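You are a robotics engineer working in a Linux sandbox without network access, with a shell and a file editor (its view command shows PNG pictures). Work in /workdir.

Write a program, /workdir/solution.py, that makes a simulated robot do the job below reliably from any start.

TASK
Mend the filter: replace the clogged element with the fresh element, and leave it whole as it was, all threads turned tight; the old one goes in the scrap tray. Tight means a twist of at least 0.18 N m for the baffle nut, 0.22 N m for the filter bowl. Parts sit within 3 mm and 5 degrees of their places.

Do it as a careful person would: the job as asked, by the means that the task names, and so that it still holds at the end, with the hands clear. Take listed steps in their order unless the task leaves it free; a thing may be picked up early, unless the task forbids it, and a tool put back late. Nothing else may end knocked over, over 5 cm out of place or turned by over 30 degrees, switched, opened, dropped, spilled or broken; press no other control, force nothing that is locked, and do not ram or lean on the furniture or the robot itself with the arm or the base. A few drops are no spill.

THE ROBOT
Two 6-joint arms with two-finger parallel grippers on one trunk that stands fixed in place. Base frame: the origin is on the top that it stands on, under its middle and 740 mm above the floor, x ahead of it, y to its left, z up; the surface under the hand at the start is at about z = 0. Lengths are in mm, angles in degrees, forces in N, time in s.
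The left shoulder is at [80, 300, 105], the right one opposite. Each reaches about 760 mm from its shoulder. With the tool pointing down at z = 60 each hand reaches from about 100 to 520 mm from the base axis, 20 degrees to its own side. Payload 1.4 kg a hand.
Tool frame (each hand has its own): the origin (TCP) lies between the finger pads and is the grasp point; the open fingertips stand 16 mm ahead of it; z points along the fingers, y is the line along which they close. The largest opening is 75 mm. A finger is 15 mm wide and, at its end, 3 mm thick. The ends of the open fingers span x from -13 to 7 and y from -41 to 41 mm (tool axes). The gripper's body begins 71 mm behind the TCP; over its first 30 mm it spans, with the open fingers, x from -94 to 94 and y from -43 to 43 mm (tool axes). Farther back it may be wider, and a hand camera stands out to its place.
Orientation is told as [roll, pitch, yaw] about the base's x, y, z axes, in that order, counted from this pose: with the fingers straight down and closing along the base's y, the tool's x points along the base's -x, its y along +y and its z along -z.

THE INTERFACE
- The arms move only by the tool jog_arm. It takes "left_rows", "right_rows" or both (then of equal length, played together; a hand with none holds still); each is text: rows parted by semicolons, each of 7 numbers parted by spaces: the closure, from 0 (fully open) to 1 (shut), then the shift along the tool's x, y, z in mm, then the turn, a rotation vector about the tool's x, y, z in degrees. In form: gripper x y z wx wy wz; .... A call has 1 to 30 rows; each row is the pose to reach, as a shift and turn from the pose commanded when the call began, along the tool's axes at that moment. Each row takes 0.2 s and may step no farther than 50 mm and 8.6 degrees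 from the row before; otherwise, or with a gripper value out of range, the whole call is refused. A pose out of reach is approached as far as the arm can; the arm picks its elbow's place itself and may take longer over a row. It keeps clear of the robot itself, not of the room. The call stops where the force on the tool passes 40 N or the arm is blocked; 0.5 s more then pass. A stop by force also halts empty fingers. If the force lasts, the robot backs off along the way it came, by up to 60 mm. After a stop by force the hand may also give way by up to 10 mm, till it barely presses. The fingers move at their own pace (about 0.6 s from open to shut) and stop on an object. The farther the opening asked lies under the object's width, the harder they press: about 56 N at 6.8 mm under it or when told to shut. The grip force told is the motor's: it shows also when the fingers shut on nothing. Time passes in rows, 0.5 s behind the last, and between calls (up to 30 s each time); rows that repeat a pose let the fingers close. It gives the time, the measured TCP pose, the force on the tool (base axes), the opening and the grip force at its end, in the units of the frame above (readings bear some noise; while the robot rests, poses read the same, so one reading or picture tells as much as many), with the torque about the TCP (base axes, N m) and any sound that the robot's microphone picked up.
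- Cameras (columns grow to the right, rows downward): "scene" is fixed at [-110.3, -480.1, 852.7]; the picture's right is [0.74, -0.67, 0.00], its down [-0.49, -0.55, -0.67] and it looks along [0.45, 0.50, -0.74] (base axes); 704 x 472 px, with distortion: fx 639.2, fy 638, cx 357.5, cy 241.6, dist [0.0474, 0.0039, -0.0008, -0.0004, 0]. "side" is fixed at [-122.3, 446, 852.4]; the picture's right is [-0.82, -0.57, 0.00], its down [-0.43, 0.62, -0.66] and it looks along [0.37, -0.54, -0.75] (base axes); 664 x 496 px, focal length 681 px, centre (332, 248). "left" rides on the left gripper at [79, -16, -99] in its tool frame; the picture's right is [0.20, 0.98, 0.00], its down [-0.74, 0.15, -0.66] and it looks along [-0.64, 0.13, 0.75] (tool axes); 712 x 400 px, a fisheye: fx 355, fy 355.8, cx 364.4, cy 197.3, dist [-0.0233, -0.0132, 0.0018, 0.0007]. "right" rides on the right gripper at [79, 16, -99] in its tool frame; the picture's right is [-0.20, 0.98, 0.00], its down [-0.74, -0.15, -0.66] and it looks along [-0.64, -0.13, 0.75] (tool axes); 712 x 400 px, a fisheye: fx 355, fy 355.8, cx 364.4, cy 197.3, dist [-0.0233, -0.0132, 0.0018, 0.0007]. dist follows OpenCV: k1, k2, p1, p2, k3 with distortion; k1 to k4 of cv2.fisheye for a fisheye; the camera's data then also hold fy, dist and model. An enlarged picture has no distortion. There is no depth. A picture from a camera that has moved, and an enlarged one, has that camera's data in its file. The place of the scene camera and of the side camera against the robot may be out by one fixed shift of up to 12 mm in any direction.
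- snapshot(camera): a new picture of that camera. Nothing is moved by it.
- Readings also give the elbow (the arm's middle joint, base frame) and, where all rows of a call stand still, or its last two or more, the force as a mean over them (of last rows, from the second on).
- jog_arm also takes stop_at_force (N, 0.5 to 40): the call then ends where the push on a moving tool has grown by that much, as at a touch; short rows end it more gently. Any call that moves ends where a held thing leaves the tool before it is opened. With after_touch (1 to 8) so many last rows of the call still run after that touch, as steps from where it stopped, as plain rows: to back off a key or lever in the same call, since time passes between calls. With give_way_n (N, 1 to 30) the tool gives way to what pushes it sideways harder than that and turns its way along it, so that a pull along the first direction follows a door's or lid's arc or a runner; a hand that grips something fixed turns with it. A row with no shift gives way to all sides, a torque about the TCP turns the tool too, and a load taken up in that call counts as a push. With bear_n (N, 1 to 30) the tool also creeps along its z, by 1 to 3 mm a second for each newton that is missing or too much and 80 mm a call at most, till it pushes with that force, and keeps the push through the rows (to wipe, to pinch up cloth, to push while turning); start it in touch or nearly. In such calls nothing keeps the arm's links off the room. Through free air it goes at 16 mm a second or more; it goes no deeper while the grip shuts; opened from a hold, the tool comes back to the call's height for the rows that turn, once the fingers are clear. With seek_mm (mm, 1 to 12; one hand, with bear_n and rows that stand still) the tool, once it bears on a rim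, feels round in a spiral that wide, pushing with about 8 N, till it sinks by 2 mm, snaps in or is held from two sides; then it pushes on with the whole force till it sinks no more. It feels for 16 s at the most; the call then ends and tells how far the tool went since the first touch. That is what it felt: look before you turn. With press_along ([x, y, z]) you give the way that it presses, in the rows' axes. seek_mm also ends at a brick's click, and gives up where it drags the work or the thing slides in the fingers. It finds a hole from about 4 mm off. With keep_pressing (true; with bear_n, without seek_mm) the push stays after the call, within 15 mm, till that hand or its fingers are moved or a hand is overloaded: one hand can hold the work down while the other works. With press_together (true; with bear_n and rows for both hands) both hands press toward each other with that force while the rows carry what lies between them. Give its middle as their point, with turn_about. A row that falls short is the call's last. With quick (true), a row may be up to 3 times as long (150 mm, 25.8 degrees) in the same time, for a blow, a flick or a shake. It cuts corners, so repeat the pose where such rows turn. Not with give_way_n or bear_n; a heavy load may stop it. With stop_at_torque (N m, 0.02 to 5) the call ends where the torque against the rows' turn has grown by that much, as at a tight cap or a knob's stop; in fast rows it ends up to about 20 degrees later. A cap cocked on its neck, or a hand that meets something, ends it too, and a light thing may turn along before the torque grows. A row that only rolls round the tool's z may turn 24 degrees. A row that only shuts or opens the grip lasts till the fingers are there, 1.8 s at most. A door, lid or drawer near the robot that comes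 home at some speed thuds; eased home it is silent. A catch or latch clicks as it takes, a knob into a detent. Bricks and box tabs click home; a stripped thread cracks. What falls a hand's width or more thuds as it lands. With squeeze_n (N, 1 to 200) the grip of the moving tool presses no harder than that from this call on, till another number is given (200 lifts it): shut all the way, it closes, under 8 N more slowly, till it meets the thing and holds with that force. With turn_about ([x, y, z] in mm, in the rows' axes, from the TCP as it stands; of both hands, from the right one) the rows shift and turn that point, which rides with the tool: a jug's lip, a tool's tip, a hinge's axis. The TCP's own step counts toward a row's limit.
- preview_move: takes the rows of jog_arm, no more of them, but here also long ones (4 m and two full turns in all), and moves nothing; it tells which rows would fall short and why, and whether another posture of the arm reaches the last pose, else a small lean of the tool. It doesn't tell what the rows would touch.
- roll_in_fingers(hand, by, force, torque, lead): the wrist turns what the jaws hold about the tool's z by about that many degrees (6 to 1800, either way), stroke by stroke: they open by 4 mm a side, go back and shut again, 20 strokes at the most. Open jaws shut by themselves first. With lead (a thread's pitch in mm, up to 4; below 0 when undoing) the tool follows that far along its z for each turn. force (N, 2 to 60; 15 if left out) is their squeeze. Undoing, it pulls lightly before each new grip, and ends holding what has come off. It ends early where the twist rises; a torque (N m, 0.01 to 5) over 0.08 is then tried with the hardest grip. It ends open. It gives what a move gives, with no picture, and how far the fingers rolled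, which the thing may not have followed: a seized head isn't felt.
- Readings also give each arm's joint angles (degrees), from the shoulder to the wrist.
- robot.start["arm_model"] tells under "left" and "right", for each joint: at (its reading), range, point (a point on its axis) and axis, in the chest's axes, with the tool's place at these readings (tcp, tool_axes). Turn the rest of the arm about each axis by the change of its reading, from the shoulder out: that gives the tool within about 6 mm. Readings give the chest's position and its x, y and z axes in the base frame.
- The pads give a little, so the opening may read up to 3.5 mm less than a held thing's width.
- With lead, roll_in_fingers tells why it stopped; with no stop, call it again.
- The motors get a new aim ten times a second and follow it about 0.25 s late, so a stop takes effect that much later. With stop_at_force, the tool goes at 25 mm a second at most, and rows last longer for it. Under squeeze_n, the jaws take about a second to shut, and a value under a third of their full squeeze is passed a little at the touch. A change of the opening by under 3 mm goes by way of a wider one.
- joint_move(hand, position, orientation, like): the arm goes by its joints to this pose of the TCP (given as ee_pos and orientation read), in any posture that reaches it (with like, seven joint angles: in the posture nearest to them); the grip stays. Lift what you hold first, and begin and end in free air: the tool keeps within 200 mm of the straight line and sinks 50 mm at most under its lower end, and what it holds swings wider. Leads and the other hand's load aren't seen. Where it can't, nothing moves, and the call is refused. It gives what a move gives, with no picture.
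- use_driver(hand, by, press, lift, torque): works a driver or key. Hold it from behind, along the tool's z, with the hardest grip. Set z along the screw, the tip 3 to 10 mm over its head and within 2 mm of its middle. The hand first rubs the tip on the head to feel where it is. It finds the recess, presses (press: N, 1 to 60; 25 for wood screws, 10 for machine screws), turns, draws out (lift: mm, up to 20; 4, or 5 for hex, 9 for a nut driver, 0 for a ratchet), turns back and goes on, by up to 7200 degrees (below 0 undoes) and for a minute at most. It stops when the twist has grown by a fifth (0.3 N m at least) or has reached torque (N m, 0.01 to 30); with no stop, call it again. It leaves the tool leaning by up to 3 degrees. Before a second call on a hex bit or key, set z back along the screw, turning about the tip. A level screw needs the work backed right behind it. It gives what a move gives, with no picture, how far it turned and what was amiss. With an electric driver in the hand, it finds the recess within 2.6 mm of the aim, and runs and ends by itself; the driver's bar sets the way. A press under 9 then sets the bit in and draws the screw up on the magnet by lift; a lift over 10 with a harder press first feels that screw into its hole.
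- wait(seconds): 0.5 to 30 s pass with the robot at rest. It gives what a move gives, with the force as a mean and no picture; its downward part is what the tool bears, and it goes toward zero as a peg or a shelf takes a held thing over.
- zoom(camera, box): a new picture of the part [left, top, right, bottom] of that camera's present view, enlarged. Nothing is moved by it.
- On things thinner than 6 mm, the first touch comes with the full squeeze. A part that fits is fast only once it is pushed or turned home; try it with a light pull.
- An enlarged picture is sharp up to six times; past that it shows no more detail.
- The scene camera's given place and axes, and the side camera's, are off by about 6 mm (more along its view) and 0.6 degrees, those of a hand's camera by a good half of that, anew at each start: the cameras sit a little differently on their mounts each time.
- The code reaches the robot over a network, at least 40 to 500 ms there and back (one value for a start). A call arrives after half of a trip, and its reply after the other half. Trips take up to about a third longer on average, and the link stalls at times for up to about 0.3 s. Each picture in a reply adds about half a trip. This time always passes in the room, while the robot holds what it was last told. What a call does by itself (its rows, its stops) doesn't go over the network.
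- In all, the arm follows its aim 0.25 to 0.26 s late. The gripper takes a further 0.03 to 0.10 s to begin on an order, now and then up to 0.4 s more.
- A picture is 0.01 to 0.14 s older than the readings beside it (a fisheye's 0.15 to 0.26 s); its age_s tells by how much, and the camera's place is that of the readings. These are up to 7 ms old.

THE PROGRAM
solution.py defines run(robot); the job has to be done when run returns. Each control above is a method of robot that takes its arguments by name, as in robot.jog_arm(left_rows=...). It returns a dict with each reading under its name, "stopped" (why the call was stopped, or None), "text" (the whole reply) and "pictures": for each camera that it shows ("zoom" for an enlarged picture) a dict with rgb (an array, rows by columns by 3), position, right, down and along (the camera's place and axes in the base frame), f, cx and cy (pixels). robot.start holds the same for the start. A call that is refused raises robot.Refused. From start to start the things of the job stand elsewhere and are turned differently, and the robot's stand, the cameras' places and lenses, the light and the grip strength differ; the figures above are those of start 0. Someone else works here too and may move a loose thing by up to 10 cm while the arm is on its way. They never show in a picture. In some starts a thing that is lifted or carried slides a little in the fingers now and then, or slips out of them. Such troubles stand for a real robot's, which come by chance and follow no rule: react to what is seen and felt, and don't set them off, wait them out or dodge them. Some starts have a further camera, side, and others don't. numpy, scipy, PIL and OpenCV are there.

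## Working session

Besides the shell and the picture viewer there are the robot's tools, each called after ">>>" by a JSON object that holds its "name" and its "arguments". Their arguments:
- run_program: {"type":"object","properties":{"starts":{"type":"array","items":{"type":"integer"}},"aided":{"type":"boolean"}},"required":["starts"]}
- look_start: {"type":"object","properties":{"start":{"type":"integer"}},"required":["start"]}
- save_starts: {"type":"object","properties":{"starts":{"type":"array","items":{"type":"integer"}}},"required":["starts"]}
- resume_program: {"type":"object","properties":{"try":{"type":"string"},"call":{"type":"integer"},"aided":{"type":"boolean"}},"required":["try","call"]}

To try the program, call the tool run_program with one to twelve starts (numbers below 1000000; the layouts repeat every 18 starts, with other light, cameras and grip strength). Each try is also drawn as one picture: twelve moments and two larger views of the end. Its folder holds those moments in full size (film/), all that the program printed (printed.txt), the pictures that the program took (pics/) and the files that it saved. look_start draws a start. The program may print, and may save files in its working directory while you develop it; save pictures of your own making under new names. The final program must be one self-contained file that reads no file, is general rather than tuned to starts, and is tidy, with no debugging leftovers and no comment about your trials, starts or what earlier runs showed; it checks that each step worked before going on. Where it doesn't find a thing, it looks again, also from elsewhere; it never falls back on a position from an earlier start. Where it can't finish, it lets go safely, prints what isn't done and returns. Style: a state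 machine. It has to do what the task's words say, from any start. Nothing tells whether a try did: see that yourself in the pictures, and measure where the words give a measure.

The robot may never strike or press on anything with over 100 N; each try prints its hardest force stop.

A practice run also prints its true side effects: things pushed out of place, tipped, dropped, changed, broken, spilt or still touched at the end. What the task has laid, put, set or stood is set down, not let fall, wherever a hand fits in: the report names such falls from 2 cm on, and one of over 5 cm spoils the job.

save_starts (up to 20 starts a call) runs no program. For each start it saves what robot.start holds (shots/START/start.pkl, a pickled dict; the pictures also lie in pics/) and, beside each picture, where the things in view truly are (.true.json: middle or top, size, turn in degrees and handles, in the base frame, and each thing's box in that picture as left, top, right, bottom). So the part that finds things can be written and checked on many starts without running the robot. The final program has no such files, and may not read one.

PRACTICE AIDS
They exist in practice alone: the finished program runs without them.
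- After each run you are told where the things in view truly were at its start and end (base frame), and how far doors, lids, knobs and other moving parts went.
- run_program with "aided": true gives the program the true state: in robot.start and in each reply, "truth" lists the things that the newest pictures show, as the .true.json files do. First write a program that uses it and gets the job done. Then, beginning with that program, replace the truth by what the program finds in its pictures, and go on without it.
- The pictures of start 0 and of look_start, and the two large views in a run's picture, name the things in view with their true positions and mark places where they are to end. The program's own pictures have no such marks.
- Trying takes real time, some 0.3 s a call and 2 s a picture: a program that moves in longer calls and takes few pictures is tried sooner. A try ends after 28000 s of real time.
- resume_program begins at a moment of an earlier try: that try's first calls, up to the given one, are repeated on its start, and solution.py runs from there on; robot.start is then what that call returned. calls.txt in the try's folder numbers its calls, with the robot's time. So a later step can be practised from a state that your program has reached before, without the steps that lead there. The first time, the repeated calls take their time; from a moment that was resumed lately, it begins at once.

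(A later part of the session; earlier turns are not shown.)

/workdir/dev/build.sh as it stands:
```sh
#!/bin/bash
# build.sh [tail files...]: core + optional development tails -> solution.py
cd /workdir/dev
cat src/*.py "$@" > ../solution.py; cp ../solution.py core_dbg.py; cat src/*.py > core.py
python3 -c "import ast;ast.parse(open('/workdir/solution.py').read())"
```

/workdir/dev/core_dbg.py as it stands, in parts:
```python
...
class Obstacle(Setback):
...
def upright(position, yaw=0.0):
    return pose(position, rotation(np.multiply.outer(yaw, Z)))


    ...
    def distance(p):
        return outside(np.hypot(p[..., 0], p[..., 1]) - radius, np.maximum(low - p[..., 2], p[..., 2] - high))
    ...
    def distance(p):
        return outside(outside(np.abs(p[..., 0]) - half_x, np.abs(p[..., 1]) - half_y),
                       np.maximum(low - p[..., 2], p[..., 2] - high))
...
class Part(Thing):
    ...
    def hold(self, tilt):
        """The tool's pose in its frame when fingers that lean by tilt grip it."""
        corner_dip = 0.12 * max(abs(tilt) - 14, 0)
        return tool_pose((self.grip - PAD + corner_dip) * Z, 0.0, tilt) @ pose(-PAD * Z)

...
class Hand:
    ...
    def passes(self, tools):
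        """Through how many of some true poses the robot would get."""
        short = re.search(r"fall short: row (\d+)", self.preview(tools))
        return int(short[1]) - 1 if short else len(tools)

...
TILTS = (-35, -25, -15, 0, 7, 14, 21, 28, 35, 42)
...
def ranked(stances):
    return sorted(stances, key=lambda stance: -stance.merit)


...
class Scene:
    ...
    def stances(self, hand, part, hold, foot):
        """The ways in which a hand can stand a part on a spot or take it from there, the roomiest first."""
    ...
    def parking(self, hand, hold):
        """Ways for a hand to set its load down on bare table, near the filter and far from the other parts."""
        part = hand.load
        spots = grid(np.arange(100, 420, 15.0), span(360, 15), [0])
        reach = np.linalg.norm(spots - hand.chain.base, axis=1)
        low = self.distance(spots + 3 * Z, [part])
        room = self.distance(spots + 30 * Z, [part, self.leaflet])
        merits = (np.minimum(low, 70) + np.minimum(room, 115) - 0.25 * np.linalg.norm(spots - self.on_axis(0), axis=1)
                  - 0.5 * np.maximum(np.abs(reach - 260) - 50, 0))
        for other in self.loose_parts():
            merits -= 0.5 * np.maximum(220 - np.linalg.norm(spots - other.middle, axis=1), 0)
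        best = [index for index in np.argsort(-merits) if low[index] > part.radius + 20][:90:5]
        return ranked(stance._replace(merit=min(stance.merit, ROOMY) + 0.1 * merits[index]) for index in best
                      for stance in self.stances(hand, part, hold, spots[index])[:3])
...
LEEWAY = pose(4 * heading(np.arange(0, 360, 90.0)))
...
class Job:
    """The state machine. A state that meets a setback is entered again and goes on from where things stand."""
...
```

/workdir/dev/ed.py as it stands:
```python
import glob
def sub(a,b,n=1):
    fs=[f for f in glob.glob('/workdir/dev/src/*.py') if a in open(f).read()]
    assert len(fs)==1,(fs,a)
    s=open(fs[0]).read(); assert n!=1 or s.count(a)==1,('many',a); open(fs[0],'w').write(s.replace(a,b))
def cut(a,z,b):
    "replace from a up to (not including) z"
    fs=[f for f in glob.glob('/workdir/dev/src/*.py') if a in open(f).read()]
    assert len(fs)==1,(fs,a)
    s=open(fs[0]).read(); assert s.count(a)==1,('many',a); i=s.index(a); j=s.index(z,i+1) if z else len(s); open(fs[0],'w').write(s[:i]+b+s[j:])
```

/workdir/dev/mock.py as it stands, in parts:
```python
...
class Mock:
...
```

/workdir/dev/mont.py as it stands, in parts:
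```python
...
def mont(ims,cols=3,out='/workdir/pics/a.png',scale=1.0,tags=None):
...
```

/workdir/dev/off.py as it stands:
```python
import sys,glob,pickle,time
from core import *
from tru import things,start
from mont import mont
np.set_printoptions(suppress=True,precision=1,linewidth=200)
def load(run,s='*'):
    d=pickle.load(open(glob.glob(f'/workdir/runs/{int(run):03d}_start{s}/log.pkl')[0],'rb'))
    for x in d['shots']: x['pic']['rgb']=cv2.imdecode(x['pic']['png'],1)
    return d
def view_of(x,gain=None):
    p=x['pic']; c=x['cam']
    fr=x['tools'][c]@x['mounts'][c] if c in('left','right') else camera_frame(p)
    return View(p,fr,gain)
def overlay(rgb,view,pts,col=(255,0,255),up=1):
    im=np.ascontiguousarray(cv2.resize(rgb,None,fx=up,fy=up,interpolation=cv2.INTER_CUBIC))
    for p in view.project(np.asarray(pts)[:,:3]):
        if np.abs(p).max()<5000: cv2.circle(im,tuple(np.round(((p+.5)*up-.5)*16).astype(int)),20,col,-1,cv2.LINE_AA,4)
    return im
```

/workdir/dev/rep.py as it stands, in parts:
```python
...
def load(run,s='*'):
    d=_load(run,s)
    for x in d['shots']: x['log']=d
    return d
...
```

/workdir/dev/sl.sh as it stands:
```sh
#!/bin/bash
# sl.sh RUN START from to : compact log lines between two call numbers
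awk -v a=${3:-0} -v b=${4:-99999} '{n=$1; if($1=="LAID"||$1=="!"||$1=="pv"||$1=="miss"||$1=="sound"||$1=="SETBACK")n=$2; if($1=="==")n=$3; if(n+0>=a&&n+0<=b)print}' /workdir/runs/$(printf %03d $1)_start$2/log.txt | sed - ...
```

```bash
cd /workdir/dev; export OMP_NUM_THREADS=1; cat > t39.py <<'E'
from mock import *
m=Mock(0); J=m.job=Job(m); S=J.scene; S.filter.frame=upright([280,-60,0]); S.tray.frame=upright([290,160,0]); S.leaflet.frame=upright([620,0,0])
part=getattr(S,sys.argv[1]); part.mounted=False
def ok(st):
    h=st.hand; T=LEEWAY@(st.frame@st.hold); h.reading=T[0]; return h.passes(T)==4
print('      '+''.join('%5d'%x for x in range(0,200,25)))
for y in range(0,-480,-30):
    row=''
    for x in range(0,200,25):
        part.frame=upright([x,y,0])
        if S.distance(np.array([[x,y,3.]]),[part])[0]<part.radius+2: row+='    #'; continue
        sts=ranked(st for h in J.hands for t in TILTS for st in S.stances(h,part,part.hold(t),part.frame[:3,3]))
        st=next((s for s in sts if ok(s)),None); row+='    -' if st is None else '%4.0f%s'%(st.merit,st.hand.side[0])
    print('%5d '%y+row)
E
(python3 t39.py bowl > m1.txt 2>&1 & python3 t39.py nut > m2.txt 2>&1; wait); paste m1.txt m2.txt
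```

```text
          0   25   50   75  100  125  150  175	          0   25   50   75  100  125  150  175
    0     #    #    #    #  14l  15r  17r  16l	    0     #    #    #  11r  12l  14r  14r  14r
  -30     #    #    #  13r  15r  16l  17l  16r	  -30     #    #    #  12r  13r  14r  14l  14l
  -60     #    #    #  15r  15r  16l  17r  16r	  -60     #    #  12r  12r  13r  14r  14l  14l
  -90   13r  12r  15r  15r  15r  17r  17l  16r	  -90   13r  12r  12r  13r  13r  14l  14l  14l
 -120   15r  14r  15r  15r  16r  16l  17l  16r	 -120   13r  13r  13r  13r  14r  14l  14l  14l
 -150   15r  15r  15r  15l  16l  16l  16l  16r	 -150   12r  12r  13r  13r  13r  13r  14l  14l
 -180     #    #    #    #    #  16l  16l  17l	 -180   12r    #    #    #    #  13r  14l  14l
 -210     #    #    #    #    #    #  15r  17l	 -210   10r    #    #    #    #  12r  14l  14l
 -240     #    #    #    #    #    #  14r  16l	 -240    2r    #    #    #    #  12r  13l  14l
 -270     #    #    #    #    #    #  12r  15r	 -270     -    #    #    #    #    -  12r  13l
 -300     #    #    #    #    #    #  12r  14r	 -300     #    #    #    #    #    -  12r  13r
 -330     #    #    #    #    #    #  12r  15r	 -330     -    #    #    #    #    -  12r  13r
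 -360     #    #    #    #    #    #  13r  15r	 -360     -    #    #    #    #   3r  13r  13r
 -390     #    #    #    #    #    #  14r  16r	 -390   11r    #    #    #    #  11r  13r  13r
 -420     #    #    #    #    #  14r  15r  16r	 -420   13r    #    #    #    #  13r  13r  13r
 -450   16r  15r  15r  15r  16r  16r  16r  16r	 -450   13r  13r  13r  13r  13r  13r  13r  14r
```

```bash
cd /workdir/dev; export OMP_NUM_THREADS=1; python3 - <<'E'
from ed import *
sub('''            merits -= 0.5 * np.maximum(220 - np.linalg.norm(spots - other.middle, axis=1), 0)
''','''            apart = 120 + max(part.height, other.height)
            merits -= 0.5 * np.maximum(apart - np.linalg.norm(spots - other.middle, axis=1), 0)
''')
E
./build.sh; grep -h "gauge bowl" ../runs/03[03]_start*/log.txt | grep -oE "q0\.[0-9]+" | sort | uniq -c | head -8; grep "gauge bowl" ../runs/03[03]_start*/log.txt | grep -E "q0\.[0-6]" | cut -c1-220; ./sl.sh 33 67 197 245 170 | grep -v " pv \| lift "; python3 mock.py '[17,2,13]' | grep -v mended | cut -c1-300
```

```text
      1 q0.59
      2 q0.66
      4 q0.68
      1 q0.69
      2 q0.71
      4 q0.72
      4 q0.73
      1 q0.74
../runs/033_start54/log.txt:396 838s gauge bowl True R[   9.1 -224.9   70.8] y70 l42 w54.2 F[-1  0 -1] Mz0.02 hold [ 7.1  0.1 35.4] -43 -0 q0.59 n61 me [   4.8 -237.1   63.5] t91 true [   4. -233.   64.] t91
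../runs/033_start69/log.txt:934 1390s gauge bowl True R[  61.3 -301.    73.3] y-66 l15 w54.7 F[0 0 0] Mz-0.03 hold [ 3.6 -0.  38.8] -15 1 q0.66 n77 me [  59.9 -297.7   83. ] t1 true [  50. -300.   84.] t0
../runs/033_start69/log.txt:937 1390s gauge bowl True R[  61.3 -301.    73.3] y-66 l15 w54.7 F[0 0 0] Mz-0.03 hold [ 3.5 -0.1 38.9] -15 1 q0.68 n80 me [  60.  -297.7   82.9] t1 true [  50. -300.   84.] t0
../runs/033_start69/log.txt:973 1445s gauge bowl True R[  60.8 -304.4   72.2] y-75 l15 w55.0 F[ 0  0 -2] Mz0.01 hold [ 3.1 -0.1 38.2] -15 1 q0.68 n80 me [  60.3 -301.3   82.5] t1 true [  50. -303.   84.] t0
../runs/033_start69/log.txt:994 1475s gauge bowl True R[  61.8 -304.    73.4] y-75 l15 w54.0 F[ 0 -1 -2] Mz0.00 hold [ 3.7 -0.  37.7] -15 1 q0.68 n77 me [  61.  -300.4   84.2] t1 true [  51. -302.   85.] t0
../runs/033_start69/log.txt:1092 1614s gauge bowl True R[  60.6 -305.1   72.2] y-66 l15 w54.6 F[ 0  0 -1] Mz-0.04 hold [ 3.2  0.1 36.9] -15 -0 q0.68 n77 me [  59.3 -302.2   83.8] t0 true [  49. -304.   85.] t1
../runs/033_start69/log.txt:1112 1646s gauge bowl True R[  60.5 -299.    75.5] y-75 l15 w54.9 F[-4  2 -3] Mz0.01 hold [ 2.  -0.1 38. ] -16 1 q0.66 n76 me [  60.2 -297.    86. ] t1 true [  50. -299.   87.] t0
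../runs/033_start69/log.txt:1132 1674s gauge bowl True R[  62.2 -303.4   73.2] y-75 l15 w54.3 F[ 0  0 -1] Mz0.01 hold [ 2.4 -0.1 38.2] -15 1 q0.69 n79 me [  61.8 -301.    83.5] t1 true [  52. -303.   85.] t0
197 398s look_at nut True R[125.9 -141.8 56.2] y7 l1 w50.9 F[0 0 -1] Mz0.01 q0.86 n51 me [128.7 -141.3 6.8] t0 true [139. -129. 9.] t0
== SCRAP_CLOGGED 197 cpu 48
202 408s approach right tilt 7 aside 0 merit 11 rank 0
203 408s correct True R[-2.4 -1.2 128.8] y40 l7 w54.8 F[1 1 2] Mz0.01 d [-1.3 0.9 -0.4 0.2 0. -0. ] q0.89 n103
206 412s correct True R[-0.7 -0.1 83.4] y39 l7 w54.8 F[0 0 0] Mz0.02 d [0.2 0.6 0.3 0. -0.1 0. ] q0.87 n100
207 416s grip clogged R[-0.1 -0.7 82. ] y39 l7 w28.9 F[0 0 0] Mz0.01 hold [-0.5 0.1 32. ] 7 -0
209 418s gauge clogged True R[0.6 -0.6 138.3] y39 l7 w28.9 F[-1 0 0] Mz0.01 hold [1.5 -0.4 30.4] 5 -0 q0.68 n67 me [-0.4 -1. 127.8] t2 true [1. 0. 126.] t0
212 425s approach right tilt 5 aside 0 merit 24 rank 0
213 425s gauge clogged True R[-140.1 144.5 69.2] y75 l5 w28.9 F[0 0 1] Mz0.00 hold [1.5 -0.4 30.3] 4 0 q0.70 n69 me [-140.7 143.3 58.9] t1 true [-145. 134. 54.] t3
217 433s lower clogged 5.0 R[-138.8 146.7 35.3] y76 l4 w28.9 F[0 1 6] Mz-0.03
220 436s look_at clogged True R[-138.2 144.2 77.2] y76 l3 w54.9 F[-1 -4 -1] Mz0.00 q0.92 n91 me [-138.5 144.2 24.1] t0 true [-145. 134. 20.] t0
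229 459s approach left tilt -15 aside 60 merit 10 rank 0
230 459s look_at clogged True L[-136.5 142.2 82. ] y-12 l15 w55.0 F[-1 0 0] Mz0.00 q0.96 n93 me [-139.6 139.3 23.2] t0 true [-145. 134. 20.] t0
236 469s grip clogged L[-136.7 137.8 33.8] y-13 l15 w28.7 F[0 0 2] Mz0.02 hold [3.1 0. 30.6] -15 -0
238 471s gauge clogged True L[-137.1 138.5 68.5] y-13 l15 w28.7 F[0 0 -1] Mz0.01 hold [2.1 0.2 32.3] -15 -1 q0.90 n87 me [-139.1 138.9 56.1] t1 true [-144. 134. 54.] t0
241 478s approach left tilt 45 aside -50 merit 25 rank 0
243 483s lower clogged 2.1 L[-125.9 180.1 32.6] y-122 l46 w28.7 F[0 1 4] Mz0.01
LAID 245 clogged element 60.3078273024338
SETBACK 245 laid on its side for practice
17 bow:r0/-88 m12 | @355,-240 | nut:r0/-88 m11 | @130,-90 | clo:l14/0 m9 | @290,160 | fre:r-25/-30 m6 | nut:r0/0 m11 | bow:r0/0 m12 calls 259 pv 66 t 637 cpu 26 [(14, 'FIT_BOWL', 'r'), (14, 'FIT_FRESH', 'r'), (14, 'FIT_NUT', 'r')] park []
2 bow:r0/-88 m12 | @235,-195 | nut:r0/-88 m12 | @355,-360 | clo:l7/0 m10 | @190,210 | fre:r35/40 m9 | nut:r0/0 m11 | bow:r0/0 m12 calls 264 pv 71 t 664 cpu 40 [(-24, 'SURVEY', 'l'), (14, 'FIT_BOWL', 'r'), (14, 'FIT_FRESH', 'r')] park []
13 bow:r0/-88 m12 | @280,-300 | nut:r0/-88 m12 | @415,-135 | clo:r14/0 m8 | @290,110 | fre:r7/0 m11 | nut:r0/0 m11 | bow:r0/0 m12 calls 260 pv 57 t 643 cpu 25 [(14, 'FIT_BOWL', 'r'), (14, 'FIT_FRESH', 'r'), (14, 'FIT_NUT', 'r')] park []
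```

```bash
cd /workdir/dev; ./build.sh trace.py lay.py
```

```text
(no output)
```

>>> {"name": "run_program", "arguments": {"starts": [35,53,71,89,60,67,69,68,54,29,20,48], "aided": true}}

```text
start 35: the program ran to its end; ended at 838 s after 428 calls; force stops 0; side effects: none; picture: runs/034_start35/film.png
truly, at the start (base frame, mm): fresh element middle [137.0, -254.0, 20.0], turned -75.0 degrees; baffle nut middle [280.0, -60.0, 99.0], turned -90.0 degrees; filter bowl middle [280.0, -60.0, 99.0], turned -90.0 degrees; clogged element middle [280.0, -60.0, 70.0], turned -90.0 degrees; scrap tray top [290.0, 160.0, 4.0], turned -90.0 degrees; scrap tray middle [290.0, 160.0, 13.0], turned -90.0 degrees; leaflet middle [606.0, -99.0, 133.0], turned -96.0 degrees
truly, at the end (base frame, mm): fresh element middle [280.0, -60.0, 70.0], turned -100.0 degrees; baffle nut middle [280.0, -60.0, 99.0], turned -10.0 degrees; filter bowl middle [280.0, -60.0, 99.0], turned 53.0 degrees; clogged element middle [290.0, 162.0, 24.0], turned -64.0 degrees; scrap tray top [290.0, 160.0, 4.0], turned -90.0 degrees; scrap tray middle [290.0, 160.0, 13.0], turned -90.0 degrees
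The filter is mended.

start 53: the program ran to its end; ended at 911 s after 478 calls; force stops 0; side effects: none; picture: runs/034_start53/film.png
truly, at the start (base frame, mm): fresh element middle [137.0, -254.0, 20.0], turned -75.0 degrees; baffle nut middle [280.0, -60.0, 99.0], turned -90.0 degrees; filter bowl middle [280.0, -60.0, 99.0], turned -90.0 degrees; clogged element middle [280.0, -60.0, 70.0], turned -90.0 degrees; scrap tray top [290.0, 160.0, 4.0], turned -90.0 degrees; scrap tray middle [290.0, 160.0, 13.0], turned -90.0 degrees; leaflet middle [606.0, -99.0, 133.0], turned -96.0 degrees
truly, at the end (base frame, mm): fresh element middle [280.0, -60.0, 70.0], turned 0.0 degrees; baffle nut middle [280.0, -60.0, 99.0], turned -3.0 degrees; filter bowl middle [280.0, -60.0, 99.0], turned 54.0 degrees; clogged element middle [288.0, 161.0, 24.0], turned -64.0 degrees; scrap tray top [290.0, 160.0, 4.0], turned -90.0 degrees; scrap tray middle [290.0, 160.0, 13.0], turned -90.0 degrees
Setback in 'put the fresh element in': the right hand has stopped 39 mm short
Setback in 'put the fresh element in': the left hand has stopped 17 mm short
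Setback in 'put the fresh element in': the left hand has stopped 21 mm short
The filter is mended.

start 71: the program ran to its end; ended at 754 s after 411 calls; force stops 0; side effects: none; picture: runs/034_start71/film.png
truly, at the start (base frame, mm): fresh element middle [137.0, -254.0, 20.0], turned -75.0 degrees; baffle nut middle [280.0, -60.0, 99.0], turned -90.0 degrees; filter bowl middle [280.0, -60.0, 99.0], turned -90.0 degrees; clogged element middle [280.0, -60.0, 70.0], turned -90.0 degrees; scrap tray top [290.0, 160.0, 4.0], turned -90.0 degrees; scrap tray middle [290.0, 160.0, 13.0], turned -90.0 degrees; leaflet middle [606.0, -99.0, 133.0], turned -96.0 degrees
truly, at the end (base frame, mm): fresh element middle [280.0, -60.0, 70.0], turned -100.0 degrees; baffle nut middle [280.0, -60.0, 99.0], turned -5.0 degrees; filter bowl middle [280.0, -60.0, 99.0], turned 55.0 degrees; clogged element middle [294.0, 161.0, 24.0], turned -58.0 degrees; scrap tray top [290.0, 160.0, 4.0], turned -90.0 degrees; scrap tray middle [290.0, 160.0, 13.0], turned -90.0 degrees
The filter is mended.

start 89: the program ran to its end; ended at 971 s after 533 calls; force stops 0; side effects: none; picture: runs/034_start89/film.png
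truly, at the start (base frame, mm): fresh element middle [137.0, -254.0, 20.0], turned -75.0 degrees; baffle nut middle [280.0, -60.0, 99.0], turned -90.0 degrees; filter bowl middle [280.0, -60.0, 99.0], turned -90.0 degrees; clogged element middle [280.0, -60.0, 70.0], turned -90.0 degrees; scrap tray top [290.0, 160.0, 4.0], turned -90.0 degrees; scrap tray middle [290.0, 160.0, 13.0], turned -90.0 degrees; leaflet middle [606.0, -99.0, 133.0], turned -96.0 degrees
truly, at the end (base frame, mm): fresh element middle [280.0, -59.0, 70.0], turned -100.0 degrees; baffle nut middle [280.0, -60.0, 99.0], turned -29.0 degrees; filter bowl middle [280.0, -60.0, 99.0], turned 58.0 degrees; clogged element middle [290.0, 163.0, 24.0], turned -64.0 degrees; scrap tray top [290.0, 160.0, 4.0], turned -90.0 degrees; scrap tray middle [290.0, 160.0, 13.0], turned -90.0 degrees
Setback in 'take the filter bowl off': the filter bowl has slipped out of the fingers
Setback in 'take the filter bowl off': the filter bowl has slipped out of the fingers
Setback in 'take the filter bowl off': the filter bowl has slipped out of the fingers
Setback in 'take the filter bowl off': the filter bowl has slipped out of the fingers
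Setback in 'take the filter bowl off': the filter bowl has slipped out of the fingers
Setback in 'screw the baffle nut on tight': the grip on the baffle nut is 0 mm wide
The filter is mended.

start 60: the program ran to its end; ended at 994 s after 528 calls; force stops 0; side effects: none; picture: runs/034_start60/film.png
truly, at the start (base frame, mm): fresh element middle [366.0, -116.0, 20.0], turned 38.0 degrees; baffle nut middle [280.0, -10.0, 99.0], turned -90.0 degrees; filter bowl middle [280.0, -10.0, 99.0], turned -90.0 degrees; clogged element middle [280.0, -10.0, 70.0], turned -90.0 degrees; scrap tray top [290.0, 210.0, 4.0], turned -90.0 degrees; scrap tray middle [290.0, 210.0, 13.0], turned -90.0 degrees; leaflet middle [583.0, -7.0, 133.0], turned -82.0 degrees
truly, at the end (base frame, mm): fresh element middle [280.0, -11.0, 70.0], turned 37.0 degrees; baffle nut middle [280.0, -10.0, 99.0], turned -2.0 degrees; filter bowl middle [280.0, -10.0, 99.0], turned -1.0 degrees; clogged element middle [294.0, 219.0, 24.0], turned -71.0 degrees; scrap tray top [290.0, 210.0, 4.0], turned -90.0 degrees; scrap tray middle [290.0, 210.0, 13.0], turned -90.0 degrees
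Setback in 'put the clogged element in the scrap tray': laid on its side for practice
Setback in 'put the fresh element in': laid on its side for practice
The filter is mended.

start 67: the program ran to its end; ended at 1064 s after 543 calls; force stops 0; side effects: none; picture: runs/034_start67/film.png
truly, at the start (base frame, mm): fresh element middle [163.0, -80.0, 20.0], turned 19.0 degrees; baffle nut middle [280.0, -110.0, 99.0], turned -90.0 degrees; filter bowl middle [280.0, -110.0, 99.0], turned -90.0 degrees; clogged element middle [280.0, -110.0, 70.0], turned -90.0 degrees; scrap tray top [290.0, 110.0, 4.0], turned -90.0 degrees; scrap tray middle [290.0, 110.0, 13.0], turned -90.0 degrees; leaflet middle [626.0, -180.0, 133.0], turned -84.0 degrees
truly, at the end (base frame, mm): fresh element middle [280.0, -111.0, 70.0], turned -5.0 degrees; baffle nut middle [280.0, -110.0, 99.0], turned -7.0 degrees; filter bowl middle [280.0, -110.0, 99.0], turned -81.0 degrees; clogged element middle [292.0, 110.0, 24.0], turned -18.0 degrees; scrap tray top [290.0, 110.0, 4.0], turned -90.0 degrees; scrap tray middle [290.0, 110.0, 13.0], turned -90.0 degrees
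Setback in 'put the clogged element in the scrap tray': laid on its side for practice
Setback in 'screw the filter bowl on tight': laid on its side for practice
The filter is mended.

start 69: the program ran to its end; ended at 792 s after 429 calls; force stops 0; side effects: none; picture: runs/034_start69/film.png
truly, at the start (base frame, mm): fresh element middle [224.0, -187.0, 20.0], turned -71.0 degrees; baffle nut middle [230.0, -60.0, 99.0], turned -90.0 degrees; filter bowl middle [230.0, -60.0, 99.0], turned -90.0 degrees; clogged element middle [230.0, -60.0, 70.0], turned -90.0 degrees; scrap tray top [240.0, 160.0, 4.0], turned -90.0 degrees; leaflet middle [490.0, -196.0, 133.0], turned -96.0 degrees; scrap tray middle [240.0, 160.0, 13.0], turned -90.0 degrees
truly, at the end (base frame, mm): fresh element middle [230.0, -60.0, 70.0], turned 45.0 degrees; baffle nut middle [230.0, -60.0, 99.0], turned -11.0 degrees; filter bowl middle [272.0, -239.0, 49.0], turned -74.0 degrees; clogged element middle [239.0, 163.0, 24.0], turned -64.0 degrees; scrap tray top [240.0, 160.0, 4.0], turned -90.0 degrees; leaflet middle [490.0, -196.0, 133.0], turned -96.0 degrees; scrap tray middle [240.0, 160.0, 13.0], turned -90.0 degrees
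Setback in 'put the fresh element in': laid on its side for practice
Setback in 'screw the filter bowl on tight': laid on its side for practice
Setback in 'screw the filter bowl on tight': the right hand finds no way back
Setback in 'screw the filter bowl on tight': the right hand finds no way back
Setback in 'screw the filter bowl on tight': the right hand finds no way back
Setback in 'screw the filter bowl on tight': the right hand finds no way back
Setback in 'screw the filter bowl on tight': the right hand finds no way back
Setback in withdrawing: the right hand finds no way back
Not done: screw the filter bowl on tight; see that the clogged element is still in the scrap tray

start 68: the program ran to its end; ended at 985 s after 511 calls; force stops 0; side effects: none; picture: runs/034_start68/film.png
truly, at the start (base frame, mm): fresh element middle [355.0, 11.0, 20.0], turned -61.0 degrees; baffle nut middle [280.0, -60.0, 99.0], turned -90.0 degrees; filter bowl middle [280.0, -60.0, 99.0], turned -90.0 degrees; clogged element middle [280.0, -60.0, 70.0], turned -90.0 degrees; scrap tray top [290.0, 160.0, 4.0], turned -90.0 degrees; scrap tray middle [290.0, 160.0, 13.0], turned -90.0 degrees; leaflet middle [536.0, -121.0, 133.0], turned -90.0 degrees
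truly, at the end (base frame, mm): fresh element middle [281.0, -60.0, 70.0], turned -121.0 degrees; baffle nut middle [280.0, -60.0, 99.0], turned 49.0 degrees; filter bowl middle [280.0, -60.0, 99.0], turned 51.0 degrees; clogged element middle [298.0, 172.0, 24.0], turned -64.0 degrees; scrap tray top [294.0, 172.0, 4.0], turned -90.0 degrees; scrap tray middle [294.0, 172.0, 13.0], turned -90.0 degrees
Setback in 'put the fresh element in': laid on its side for practice
Setback in 'screw the baffle nut on tight': laid on its side for practice
The filter is mended.

start 54: the program ran to its end; ended at 1052 s after 497 calls; force stops 0; side effects: none; picture: runs/034_start54/film.png
truly, at the start (base frame, mm): fresh element middle [205.0, 34.0, 20.0], turned 14.0 degrees; baffle nut middle [280.0, -60.0, 99.0], turned -90.0 degrees; filter bowl middle [280.0, -60.0, 99.0], turned -90.0 degrees; clogged element middle [280.0, -60.0, 70.0], turned -90.0 degrees; scrap tray top [290.0, 160.0, 4.0], turned -90.0 degrees; leaflet middle [521.0, -170.0, 133.0], turned -87.0 degrees; scrap tray middle [290.0, 160.0, 13.0], turned -90.0 degrees
truly, at the end (base frame, mm): fresh element middle [280.0, -61.0, 70.0], turned -56.0 degrees; baffle nut middle [280.0, -60.0, 99.0], turned 133.0 degrees; filter bowl middle [280.0, -60.0, 99.0], turned -165.0 degrees; clogged element middle [293.0, 162.0, 24.0], turned -63.0 degrees; scrap tray top [290.0, 160.0, 4.0], turned -90.0 degrees; scrap tray middle [290.0, 160.0, 13.0], turned -90.0 degrees; leaflet middle [521.0, -170.0, 133.0], turned -87.0 degrees
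Setback in 'screw the baffle nut on tight': laid on its side for practice
Setback in 'screw the filter bowl on tight': laid on its side for practice
The filter is mended.

start 29: the program ran to its end; ended at 763 s after 401 calls; force stops 0; side effects: none; picture: runs/034_start29/film.png
truly, at the start (base frame, mm): fresh element middle [146.0, -235.0, 20.0], turned -163.0 degrees; baffle nut middle [180.0, -60.0, 99.0], turned -90.0 degrees; filter bowl middle [180.0, -60.0, 99.0], turned -90.0 degrees; clogged element middle [180.0, -60.0, 70.0], turned -90.0 degrees; scrap tray top [190.0, 160.0, 4.0], turned -90.0 degrees; leaflet middle [455.0, -118.0, 133.0], turned -85.0 degrees; scrap tray middle [190.0, 160.0, 13.0], turned -90.0 degrees
truly, at the end (base frame, mm): fresh element middle [180.0, -60.0, 70.0], turned -102.0 degrees; baffle nut middle [180.0, -60.0, 99.0], turned 16.0 degrees; filter bowl middle [180.0, -60.0, 99.0], turned 50.0 degrees; clogged element middle [192.0, 159.0, 24.0], turned -63.0 degrees; scrap tray top [190.0, 160.0, 4.0], turned -90.0 degrees; scrap tray middle [190.0, 160.0, 13.0], turned -90.0 degrees; leaflet middle [455.0, -118.0, 133.0], turned -85.0 degrees
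The filter is mended.

start 20: the program ran to its end; ended at 943 s after 439 calls; force stops 0; side effects: none; picture: runs/034_start20/film.png
truly, at the start (base frame, mm): fresh element middle [59.0, -68.0, 20.0], turned 98.0 degrees; baffle nut middle [180.0, -10.0, 99.0], turned -90.0 degrees; filter bowl middle [180.0, -10.0, 99.0], turned -90.0 degrees; clogged element middle [180.0, -10.0, 70.0], turned -90.0 degrees; scrap tray top [190.0, 210.0, 4.0], turned -90.0 degrees; scrap tray middle [190.0, 210.0, 13.0], turned -90.0 degrees; leaflet middle [391.0, 44.0, 133.0], turned -85.0 degrees
truly, at the end (base frame, mm): fresh element middle [181.0, -10.0, 70.0], turned 36.0 degrees; baffle nut middle [180.0, -10.0, 99.0], turned -32.0 degrees; filter bowl middle [180.0, -10.0, 99.0], turned 52.0 degrees; clogged element middle [194.0, 210.0, 24.0], turned -36.0 degrees; scrap tray top [190.0, 210.0, 4.0], turned -90.0 degrees; scrap tray middle [190.0, 210.0, 13.0], turned -90.0 degrees; leaflet middle [390.0, 44.0, 133.0], turned -85.0 degrees
The filter is mended.

start 48: the program ran to its end; ended at 1035 s after 519 calls; force stops 0; side effects: none; picture: runs/034_start48/film.png
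truly, at the start (base frame, mm): fresh element middle [168.0, -110.0, 20.0], turned 66.0 degrees; baffle nut middle [230.0, 40.0, 99.0], turned -90.0 degrees; filter bowl middle [230.0, 40.0, 99.0], turned -90.0 degrees; clogged element middle [230.0, 40.0, 70.0], turned -90.0 degrees; scrap tray top [240.0, 260.0, 4.0], turned -90.0 degrees; scrap tray middle [240.0, 260.0, 13.0], turned -90.0 degrees; leaflet middle [492.0, -83.0, 133.0], turned -84.0 degrees
truly, at the end (base frame, mm): fresh element middle [229.0, 40.0, 70.0], turned -5.0 degrees; baffle nut middle [230.0, 40.0, 99.0], turned 14.0 degrees; filter bowl middle [230.0, 40.0, 99.0], turned 60.0 degrees; clogged element middle [247.0, 261.0, 24.0], turned -34.0 degrees; scrap tray top [240.0, 260.0, 4.0], turned -90.0 degrees; scrap tray middle [240.0, 260.0, 13.0], turned -90.0 degrees
Setback in 'put the fresh element in': laid on its side for practice
Setback in 'screw the baffle nut on tight': laid on its side for practice
The filter is mended.
```

```bash
cd /workdir/dev; awk '$1=="=="&&$2=="REMOVE_NUT"{exit} /REMOVE_BOWL/{p=1} p' ../runs/034_start89/log.txt | sed -E 's/ +/ /g; s/\[ /[/g; s/; the commanded.*//' | grep -v " lift \| let_go " | cut -c1-170 | head -90
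```

```text
== REMOVE_BOWL 58 cpu 26
66 109s approach right tilt 0 aside -88 merit 10 rank 0
67 109s correct True R[2.9 -3. 163.9] y-40 l3 w74.9 F[0 -1 0] Mz0.03 d [1.4 -1.2 0.3 -0.1 -0.2 -0.1] q0.93 n101
70 114s correct True R[-1.4 -1.6 88.7] y-40 l0 w74.9 F[1 0 1] Mz0.02 d [0.1 -1.1 0.5 0. 0. 0. ] q0.88 n102
71 116s grip bowl R[0.3 -0.4 88.1] y-40 l0 w54.9 F[-1 0 1] Mz0.00 hold [0.5 -0.1 38.1] 0 0
72 122s turn bowl R[1.3 1. 89.5] y135 l0 w54.9 F[0 0 2] Mz-0.04 b175 g27
75 128s grip bowl R[-0.7 0.6 91.2] y-40 l0 w54.3 F[-2 -2 0] Mz-0.02 hold [-0.9 0.2 40.2] -0 -0
76 131s turn bowl R[2.6 -0.2 93.1] y136 l1 w54.3 F[3 2 3] Mz-0.12 b350 g26
79 136s grip bowl R[-0.6 0.8 91.7] y-40 l0 w54.3 F[0 0 0] Mz-0.02 hold [-1. -0. 39.8] -0 0
80 139s turn bowl R[2.7 0.1 93. ] y135 l0 w54.3 F[2 1 1] Mz-0.12 b525 g27
84 146s grip bowl R[-0.4 0.4 91.4] y-40 l0 w54.8 F[1 0 0] Mz0.07 hold [-0.6 -0.1 38.5] 0 0
85 149s turn bowl R[1.8 0.7 93.1] y135 l0 w54.8 F[2 2 1] Mz-0.05 b701 g28
88 154s grip bowl R[0.4 -0.1 93. ] y-40 l0 w54.8 F[0 0 0] Mz-0.04 hold [0.4 -0.1 39.1] 0 0
89 158s turn bowl R[1.9 1. 94.8] y135 l0 w54.8 F[0 2 2] Mz-0.04 b876 g28
92 163s grip bowl R[-0.3 0.8 93.6] y-39 l0 w54.4 F[1 2 1] Mz0.03 hold [-0.7 -0.1 38.7] 0 0
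93 166s turn bowl R[2.3 -0.3 95.1] y135 l0 w54.4 F[1 1 1] Mz-0.07 b1050 g26
95 169s comes_up bowl False R[2.6 -0.4 95.1] y135 l0 w54.4 F[3 3 1] Mz0.02
98 173s correct True R[-4.2 -1.6 94.1] y-39 l1 w75.0 F[1 1 0] Mz-0.04 d [-0.1 0. 0.1 0. -0. 0.1] q0.85 n70
100 176s grip bowl R[0. -0. 95.1] y-40 l1 w54.4 F[0 0 0] Mz0.05 hold [0. -0.3 39.3] 0 0
101 179s turn bowl R[1.7 0.8 96.1] y135 l1 w54.4 F[2 2 0] Mz0.00 b1225 g27
102 181s comes_up bowl True R[0.4 0.3 104.2] y136 l1 w54.4 F[0 -1 0] Mz-0.01
 ! 103 stopped in row 7 (right hand): the held thing left the tool
SETBACK 103 the filter bowl has slipped out of the fingers
108 191s correct True R[-47.8 -52.1 162.5] y48 l2 w74.8 F[-1 0 1] Mz-0.02 d [-0.6 0.2 -0. 0. 0. 0.1] q0.70 n63
108 191s find bowl 
== REMOVE_BOWL 108 cpu 32
111 199s approach right tilt 7 aside -88 merit 9 rank 0
112 199s correct True R[-0.9 -0.2 168. ] y-40 l8 w74.8 F[0 0 0] Mz0.01 d [-0.1 -0.1 -0.1 -0. 0. 0. ] q0.83 n58
115 204s correct True R[0.7 0.4 96.5] y-40 l7 w74.8 F[0 0 1] Mz0.01 d [0.3 -0.3 0.1 0. -0. 0. ] q0.84 n68
116 207s grip bowl R[0.9 -1. 95.2] y-40 l7 w54.1 F[-2 -2 0] Mz-0.08 hold [1.3 0.2 39.2] 7 -0
 ! 117 stopped in row 16 (right hand): the held thing left the tool
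117 211s turn bowl ! R[19.7 42.5 99. ] y69 l17 w11.0 F[3 2 2] Mz0.06 b1189 g0
SETBACK 117 the filter bowl has slipped out of the fingers
== REMOVE_BOWL 119 cpu 36
123 221s approach right tilt 14 aside -88 merit 7 rank 0
124 221s correct True R[-3.1 -0.6 168.7] y-40 l15 w74.8 F[2 3 1] Mz-0.06 d [-1.2 -0.4 0.4 0.1 0. -0.1] q0.90 n57
127 226s correct True R[-1.9 1.5 94.7] y-40 l14 w74.8 F[0 0 0] Mz-0.01 d [-0.2 -0.1 -0.1 0.1 -0.2 0.1] q0.82 n53
128 229s grip bowl R[-2. 1. 94.6] y-40 l14 w54.4 F[-4 -2 0] Mz-0.07 hold [-2.2 0.1 38.6] 14 -0
 ! 129 stopped in row 19 (right hand): the held thing left the tool
129 233s turn bowl ! R[3.9 50.6 104.6] y93 l26 w9.3 F[-2 -2 -1] Mz-0.01 b1322 g0
SETBACK 129 the filter bowl has slipped out of the fingers
== REMOVE_BOWL 131 cpu 39
134 244s approach right tilt 0 aside -88 merit 6 rank 0
135 244s correct True R[2.3 0.7 170.8] y-40 l4 w74.7 F[0 1 0] Mz0.05 d [0.2 0.6 -0.4 -0.1 0.1 0.2] q0.93 n107
138 249s correct True R[0. -1.8 95. ] y-40 l0 w74.7 F[0 0 0] Mz-0.01 d [1. -0.8 0.3 0.1 0.1 -0.1] q0.88 n105
139 251s grip bowl R[1.1 -1. 92.7] y-40 l0 w54.2 F[-2 -2 0] Mz-0.09 hold [1.5 0.1 36.7] -0 -0
 ! 140 stopped in row 17 (right hand): the held thing left the tool
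140 255s turn bowl ! R[18. 39.2 94.2] y73 l9 w3.3 F[2 2 1] Mz-0.01 b1435 g0
SETBACK 140 the filter bowl has slipped out of the fingers
== REMOVE_BOWL 142 cpu 42
145 265s approach right tilt 7 aside -88 merit 6 rank 0
146 265s correct True R[-1.7 3. 169.4] y-40 l8 w75.3 F[1 0 0] Mz0.01 d [-0.9 0.2 0.3 0.1 0. -0. ] q0.89 n66
149 270s correct True R[0.6 -0.7 96.4] y-40 l7 w75.3 F[0 0 0] Mz-0.02 d [0.5 -0.2 0.3 0. -0. 0. ] q0.86 n70
151 274s grip bowl R[-0.4 0.7 92.4] y-40 l7 w54.4 F[0 -1 0] Mz-0.01 hold [-0.7 0. 36.4] 7 -0
 ! 152 stopped in row 17 (right hand): the held thing left the tool
152 278s turn bowl ! R[17.1 45.3 96.8] y73 l18 w10.2 F[0 -1 -1] Mz0.09 b1548 g0
SETBACK 152 the filter bowl has slipped out of the fingers
== REMOVE_BOWL 154 cpu 45
 pv 162 row 1: joint 4, 6 at its end 
165 303s approach left tilt 14 aside -88 merit 6 rank 0
166 303s correct True L[2. -0.3 170. ] y-148 l17 w75.0 F[0 0 1] Mz0.04 d [-0.2 1.2 -0.5 0.2 -0. 0. ] q0.92 n54
169 308s correct True L[-0.4 2. 95.4] y-148 l14 w75.0 F[0 0 0] Mz-0.01 d [-1.2 0.2 1. 0. -0. -0.1] q0.94 n84
171 312s grip bowl L[2.6 1.3 92.9] y-147 l14 w55.0 F[0 0 1] Mz-0.07 hold [-2.9 0. 36.9] 14 -0
172 317s turn bowl L[-1.9 -1.4 92.8] y2 l14 w54.4 F[4 -5 2] Mz-0.26 b1698 g29
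173 319s comes_up bowl True L[-3.9 0.1 100.2] y4 l13 w54.3 F[1 0 -1] Mz-0.02
175 321s gauge bowl True L[-3.5 1.8 156.1] y5 l15 w54.3 F[0 1 -2] Mz-0.02 hold [-2.7 -0. 36. ] 13 1 q0.87 n124 me [-1.2 2.6 168.6] t3 true [-1. 3. 169.] t3
178 327s approach left tilt 13 aside 0 merit 26 rank 0
179 327s gauge bowl True L[-144.6 123.9 72.9] y-74 l13 w54.3 F[0 0 0] Mz0.05 hold [-2.7 -0. 36.2] 13 1 q0.92 n132 me [-143.9 121.3 85.2] t1 true [-140. 129. 83.] t1
183 335s lower bowl 2.1 L[-144.6 124.9 38.3] y-74 l14 w54.3 F[0 0 4] Mz-0.02
186 338s look_at bowl True L[-142.5 124.7 121.3] y-74 l13 w75.0 F[0 0 0] Mz0.01 q0.99 n144 me [-142.8 124.5 50.7] t0 true [-140. 131. 49.] t0
```

```bash
cd /workdir/dev; export OMP_NUM_THREADS=1; python3 - <<'E'
from rep import *
d=load(34,89); ims=[];tags=[]
for x in d['shots']:
    if 60<x['n']<180:
        t=x['truth']['filter bowl']; print(x['n'],t['centre'],{k:v for k,v in t.items() if k not in('centre','name','box','size')})
        if x['n'] in(98,108,112,115,124,166): ims.append(cv2.resize(x['pic']['rgb'],(420,420))); tags.append(str(x['n']))
mont(ims,cols=3,tags=tags)
E
sed -n '/^== FIT_NUT/,/^== FIT_BOWL/p' ../runs/034_start89/log.txt | sed -E 's/ +/ /g; s/\[ /[/g; s/; the commanded.*//' | grep -v " lift \| let_go \| turn " | cut -c1-190 | head -30
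```

```text
67 [280.0, -60.0, 99.0] {'yaw': -90.0, 'tilt': 0, 'foot_top_z': [50.0, 147.0]}
70 [280.0, -60.0, 99.0] {'yaw': -90.0, 'tilt': 0, 'foot_top_z': [50.0, 147.0]}
98 [280.0, -60.0, 105.0] {'yaw': -124.0, 'tilt': 0, 'foot_top_z': [56.0, 153.0]}
108 [280.0, -60.0, 105.0] {'yaw': 57.0, 'tilt': 0, 'foot_top_z': [56.0, 153.0]}
112 [280.0, -60.0, 105.0] {'yaw': 57.0, 'tilt': 0, 'foot_top_z': [56.0, 153.0]}
115 [280.0, -60.0, 105.0] {'yaw': 57.0, 'tilt': 0, 'foot_top_z': [56.0, 153.0]}
124 [280.0, -60.0, 105.0] {'yaw': 58.0, 'tilt': 0, 'foot_top_z': [56.0, 153.0]}
127 [280.0, -60.0, 105.0] {'yaw': 58.0, 'tilt': 0, 'foot_top_z': [56.0, 153.0]}
135 [280.0, -60.0, 105.0] {'yaw': 59.0, 'tilt': 0, 'foot_top_z': [56.0, 153.0]}
138 [280.0, -60.0, 105.0] {'yaw': 59.0, 'tilt': 0, 'foot_top_z': [56.0, 153.0]}
146 [280.0, -60.0, 105.0] {'yaw': 56.0, 'tilt': 0, 'foot_top_z': [56.0, 153.0]}
149 [280.0, -60.0, 105.0] {'yaw': 56.0, 'tilt': 0, 'foot_top_z': [56.0, 153.0]}
166 [280.0, -60.0, 105.0] {'yaw': 54.0, 'tilt': 0, 'foot_top_z': [56.0, 153.0]}
169 [280.0, -60.0, 105.0] {'yaw': 54.0, 'tilt': 0, 'foot_top_z': [56.0, 153.0]}
175 [279.0, -57.0, 169.0] {'yaw': 61.0, 'tilt': 3, 'foot_top_z': [118.0, 219.0]}
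179 [140.0, 69.0, 83.0] {'yaw': -17.0, 'tilt': 1, 'foot_top_z': [34.0, 132.0]}
== FIT_NUT 336 cpu 77
340 610s approach right tilt 0 aside 0 merit 11 rank 0
341 610s look_at nut True R[78.5 -175.4 72.5] y12 l0 w51.0 F[0 0 0] Mz0.00 q0.92 n54 me [77.9 -186.3 6.3] t0 true [73. -181. 9.] t0
347 620s grip nut ! R[79.2 -186.2 19.1] y11 l0 w0.0 F[0 -1 0] Mz0.03
SETBACK 347 the grip on the baffle nut is 0 mm wide
== FIT_NUT 349 cpu 79
353 628s approach right tilt 7 aside 0 merit 10 rank 0
354 628s spot nut False me None true [150. -130. 9.] t0
355 628s spot nut False me None true [150. -130. 9.] t0
358 634s spot nut True q0.48 n13 me [156.9 -124.9 9. ] t0 true [150. -130. 9.] t0
358 634s find nut 
358 634s look_at nut False R[-11.7 -219.9 145.9] y99 l0 w50.3 F[1 1 0] Mz0.01 q0.48 n13 me [156.9 -124.9 9. ] t0 true [150. -130. 9.] t0
361 642s approach right tilt 7 aside 0 merit 10 rank 0
362 642s look_at nut True R[153.1 -125.9 69.8] y17 l7 w50.3 F[0 0 0] Mz0.00 q0.92 n54 me [154.7 -133.8 4.8] t0 true [150. -130. 9.] t0
367 650s grip nut R[153.6 -134.6 17.3] y17 l7 w25.1 F[-6 -2 0] Mz-0.04 hold [-1.3 -0. 21.5] 7 0
369 651s gauge nut True R[151.9 -134.9 52.5] y17 l6 w25.1 F[-3 -1 -2] Mz0.07 hold [-0.6 -0. 21.2] 7 0 q0.91 n49 me [152.4 -134.7 40.3] t1 true [149. -131. 44.] t1
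372 657s approach right tilt 7 aside 88 merit 16 rank 0
373 657s correct nut True R[1. -2.6 129.7] y135 l7 w25.1 F[2 3 2] Mz-0.06 d [-2.2 -1.6 -0.4 -0.2 0.3 -0.1] q0.97 n70
374 657s gauge nut True R[1. -2.6 129.7] y135 l7 w25.1 F[2 3 2] Mz-0.06 hold [-0.4 -0.1 20.9] 7 0 q0.87 n47 me [0.7 -2.4 117.7] t0 true [-1. -2. 117.] t1
379 666s lower nut -0.1 R[1.3 -0.6 116.9] y136 l7 w25.1 F[1 1 5] Mz-0.04
382 674s comes_up nut False R[0.4 0.5 116.7] y-40 l7 w25.2 F[2 2 3] Mz-0.01
385 678s correct True R[3.9 -1.3 117.4] y135 l7 w50.1 F[2 0 0] Mz0.02 d [-0.3 -1.5 -0.2 -0.2 0.1 -0.2] q0.88 n66
387 682s grip nut R[0.3 -0.2 118.8] y136 l7 w25.2 F[3 2 1] Mz0.09 hold [-0.3 0.1 23.3] 7 -0
391 691s grip nut R[-0.1 0.8 119.5] y136 l7 w24.6 F[2 2 0] Mz0.04 hold [0.7 0.1 24.4] 7 -0
395 701s grip nut R[1.1 -0.3 118.6] y136 l7 w24.6 F[0 -1 0] Mz0.01 hold [-1. 0.1 24.1] 7 -0
399 710s grip nut R[-0.2 0.8 117.3] y136 l7 w23.8 F[1 2 0] Mz-0.08 hold [0.7 0.1 23.2] 7 -0
403 720s grip nut R[0.2 0.1 116.9] y136 l7 w23.6 F[-1 -1 0] Mz0.00 hold [-0. -0.1 23.3] 7 0
407 730s grip nut R[-0.2 0.4 117.4] y136 l7 w23.8 F[0 1 -1] Mz0.02 hold [0.4 0. 24.3] 7 -0
411 737s correct True R[0.7 -1.9 114.8] y135 l7 w50.3 F[0 2 0] Mz-0.01 d [0.1 -1. -0.2 -0.2 0. -0.1] q0.90 n66
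412 740s grip nut R[0.6 -1. 114.9] y136 l7 w24.2 F[0 1 0] Mz0.01 hold [-1.1 0. 22.3] 7 -0
```

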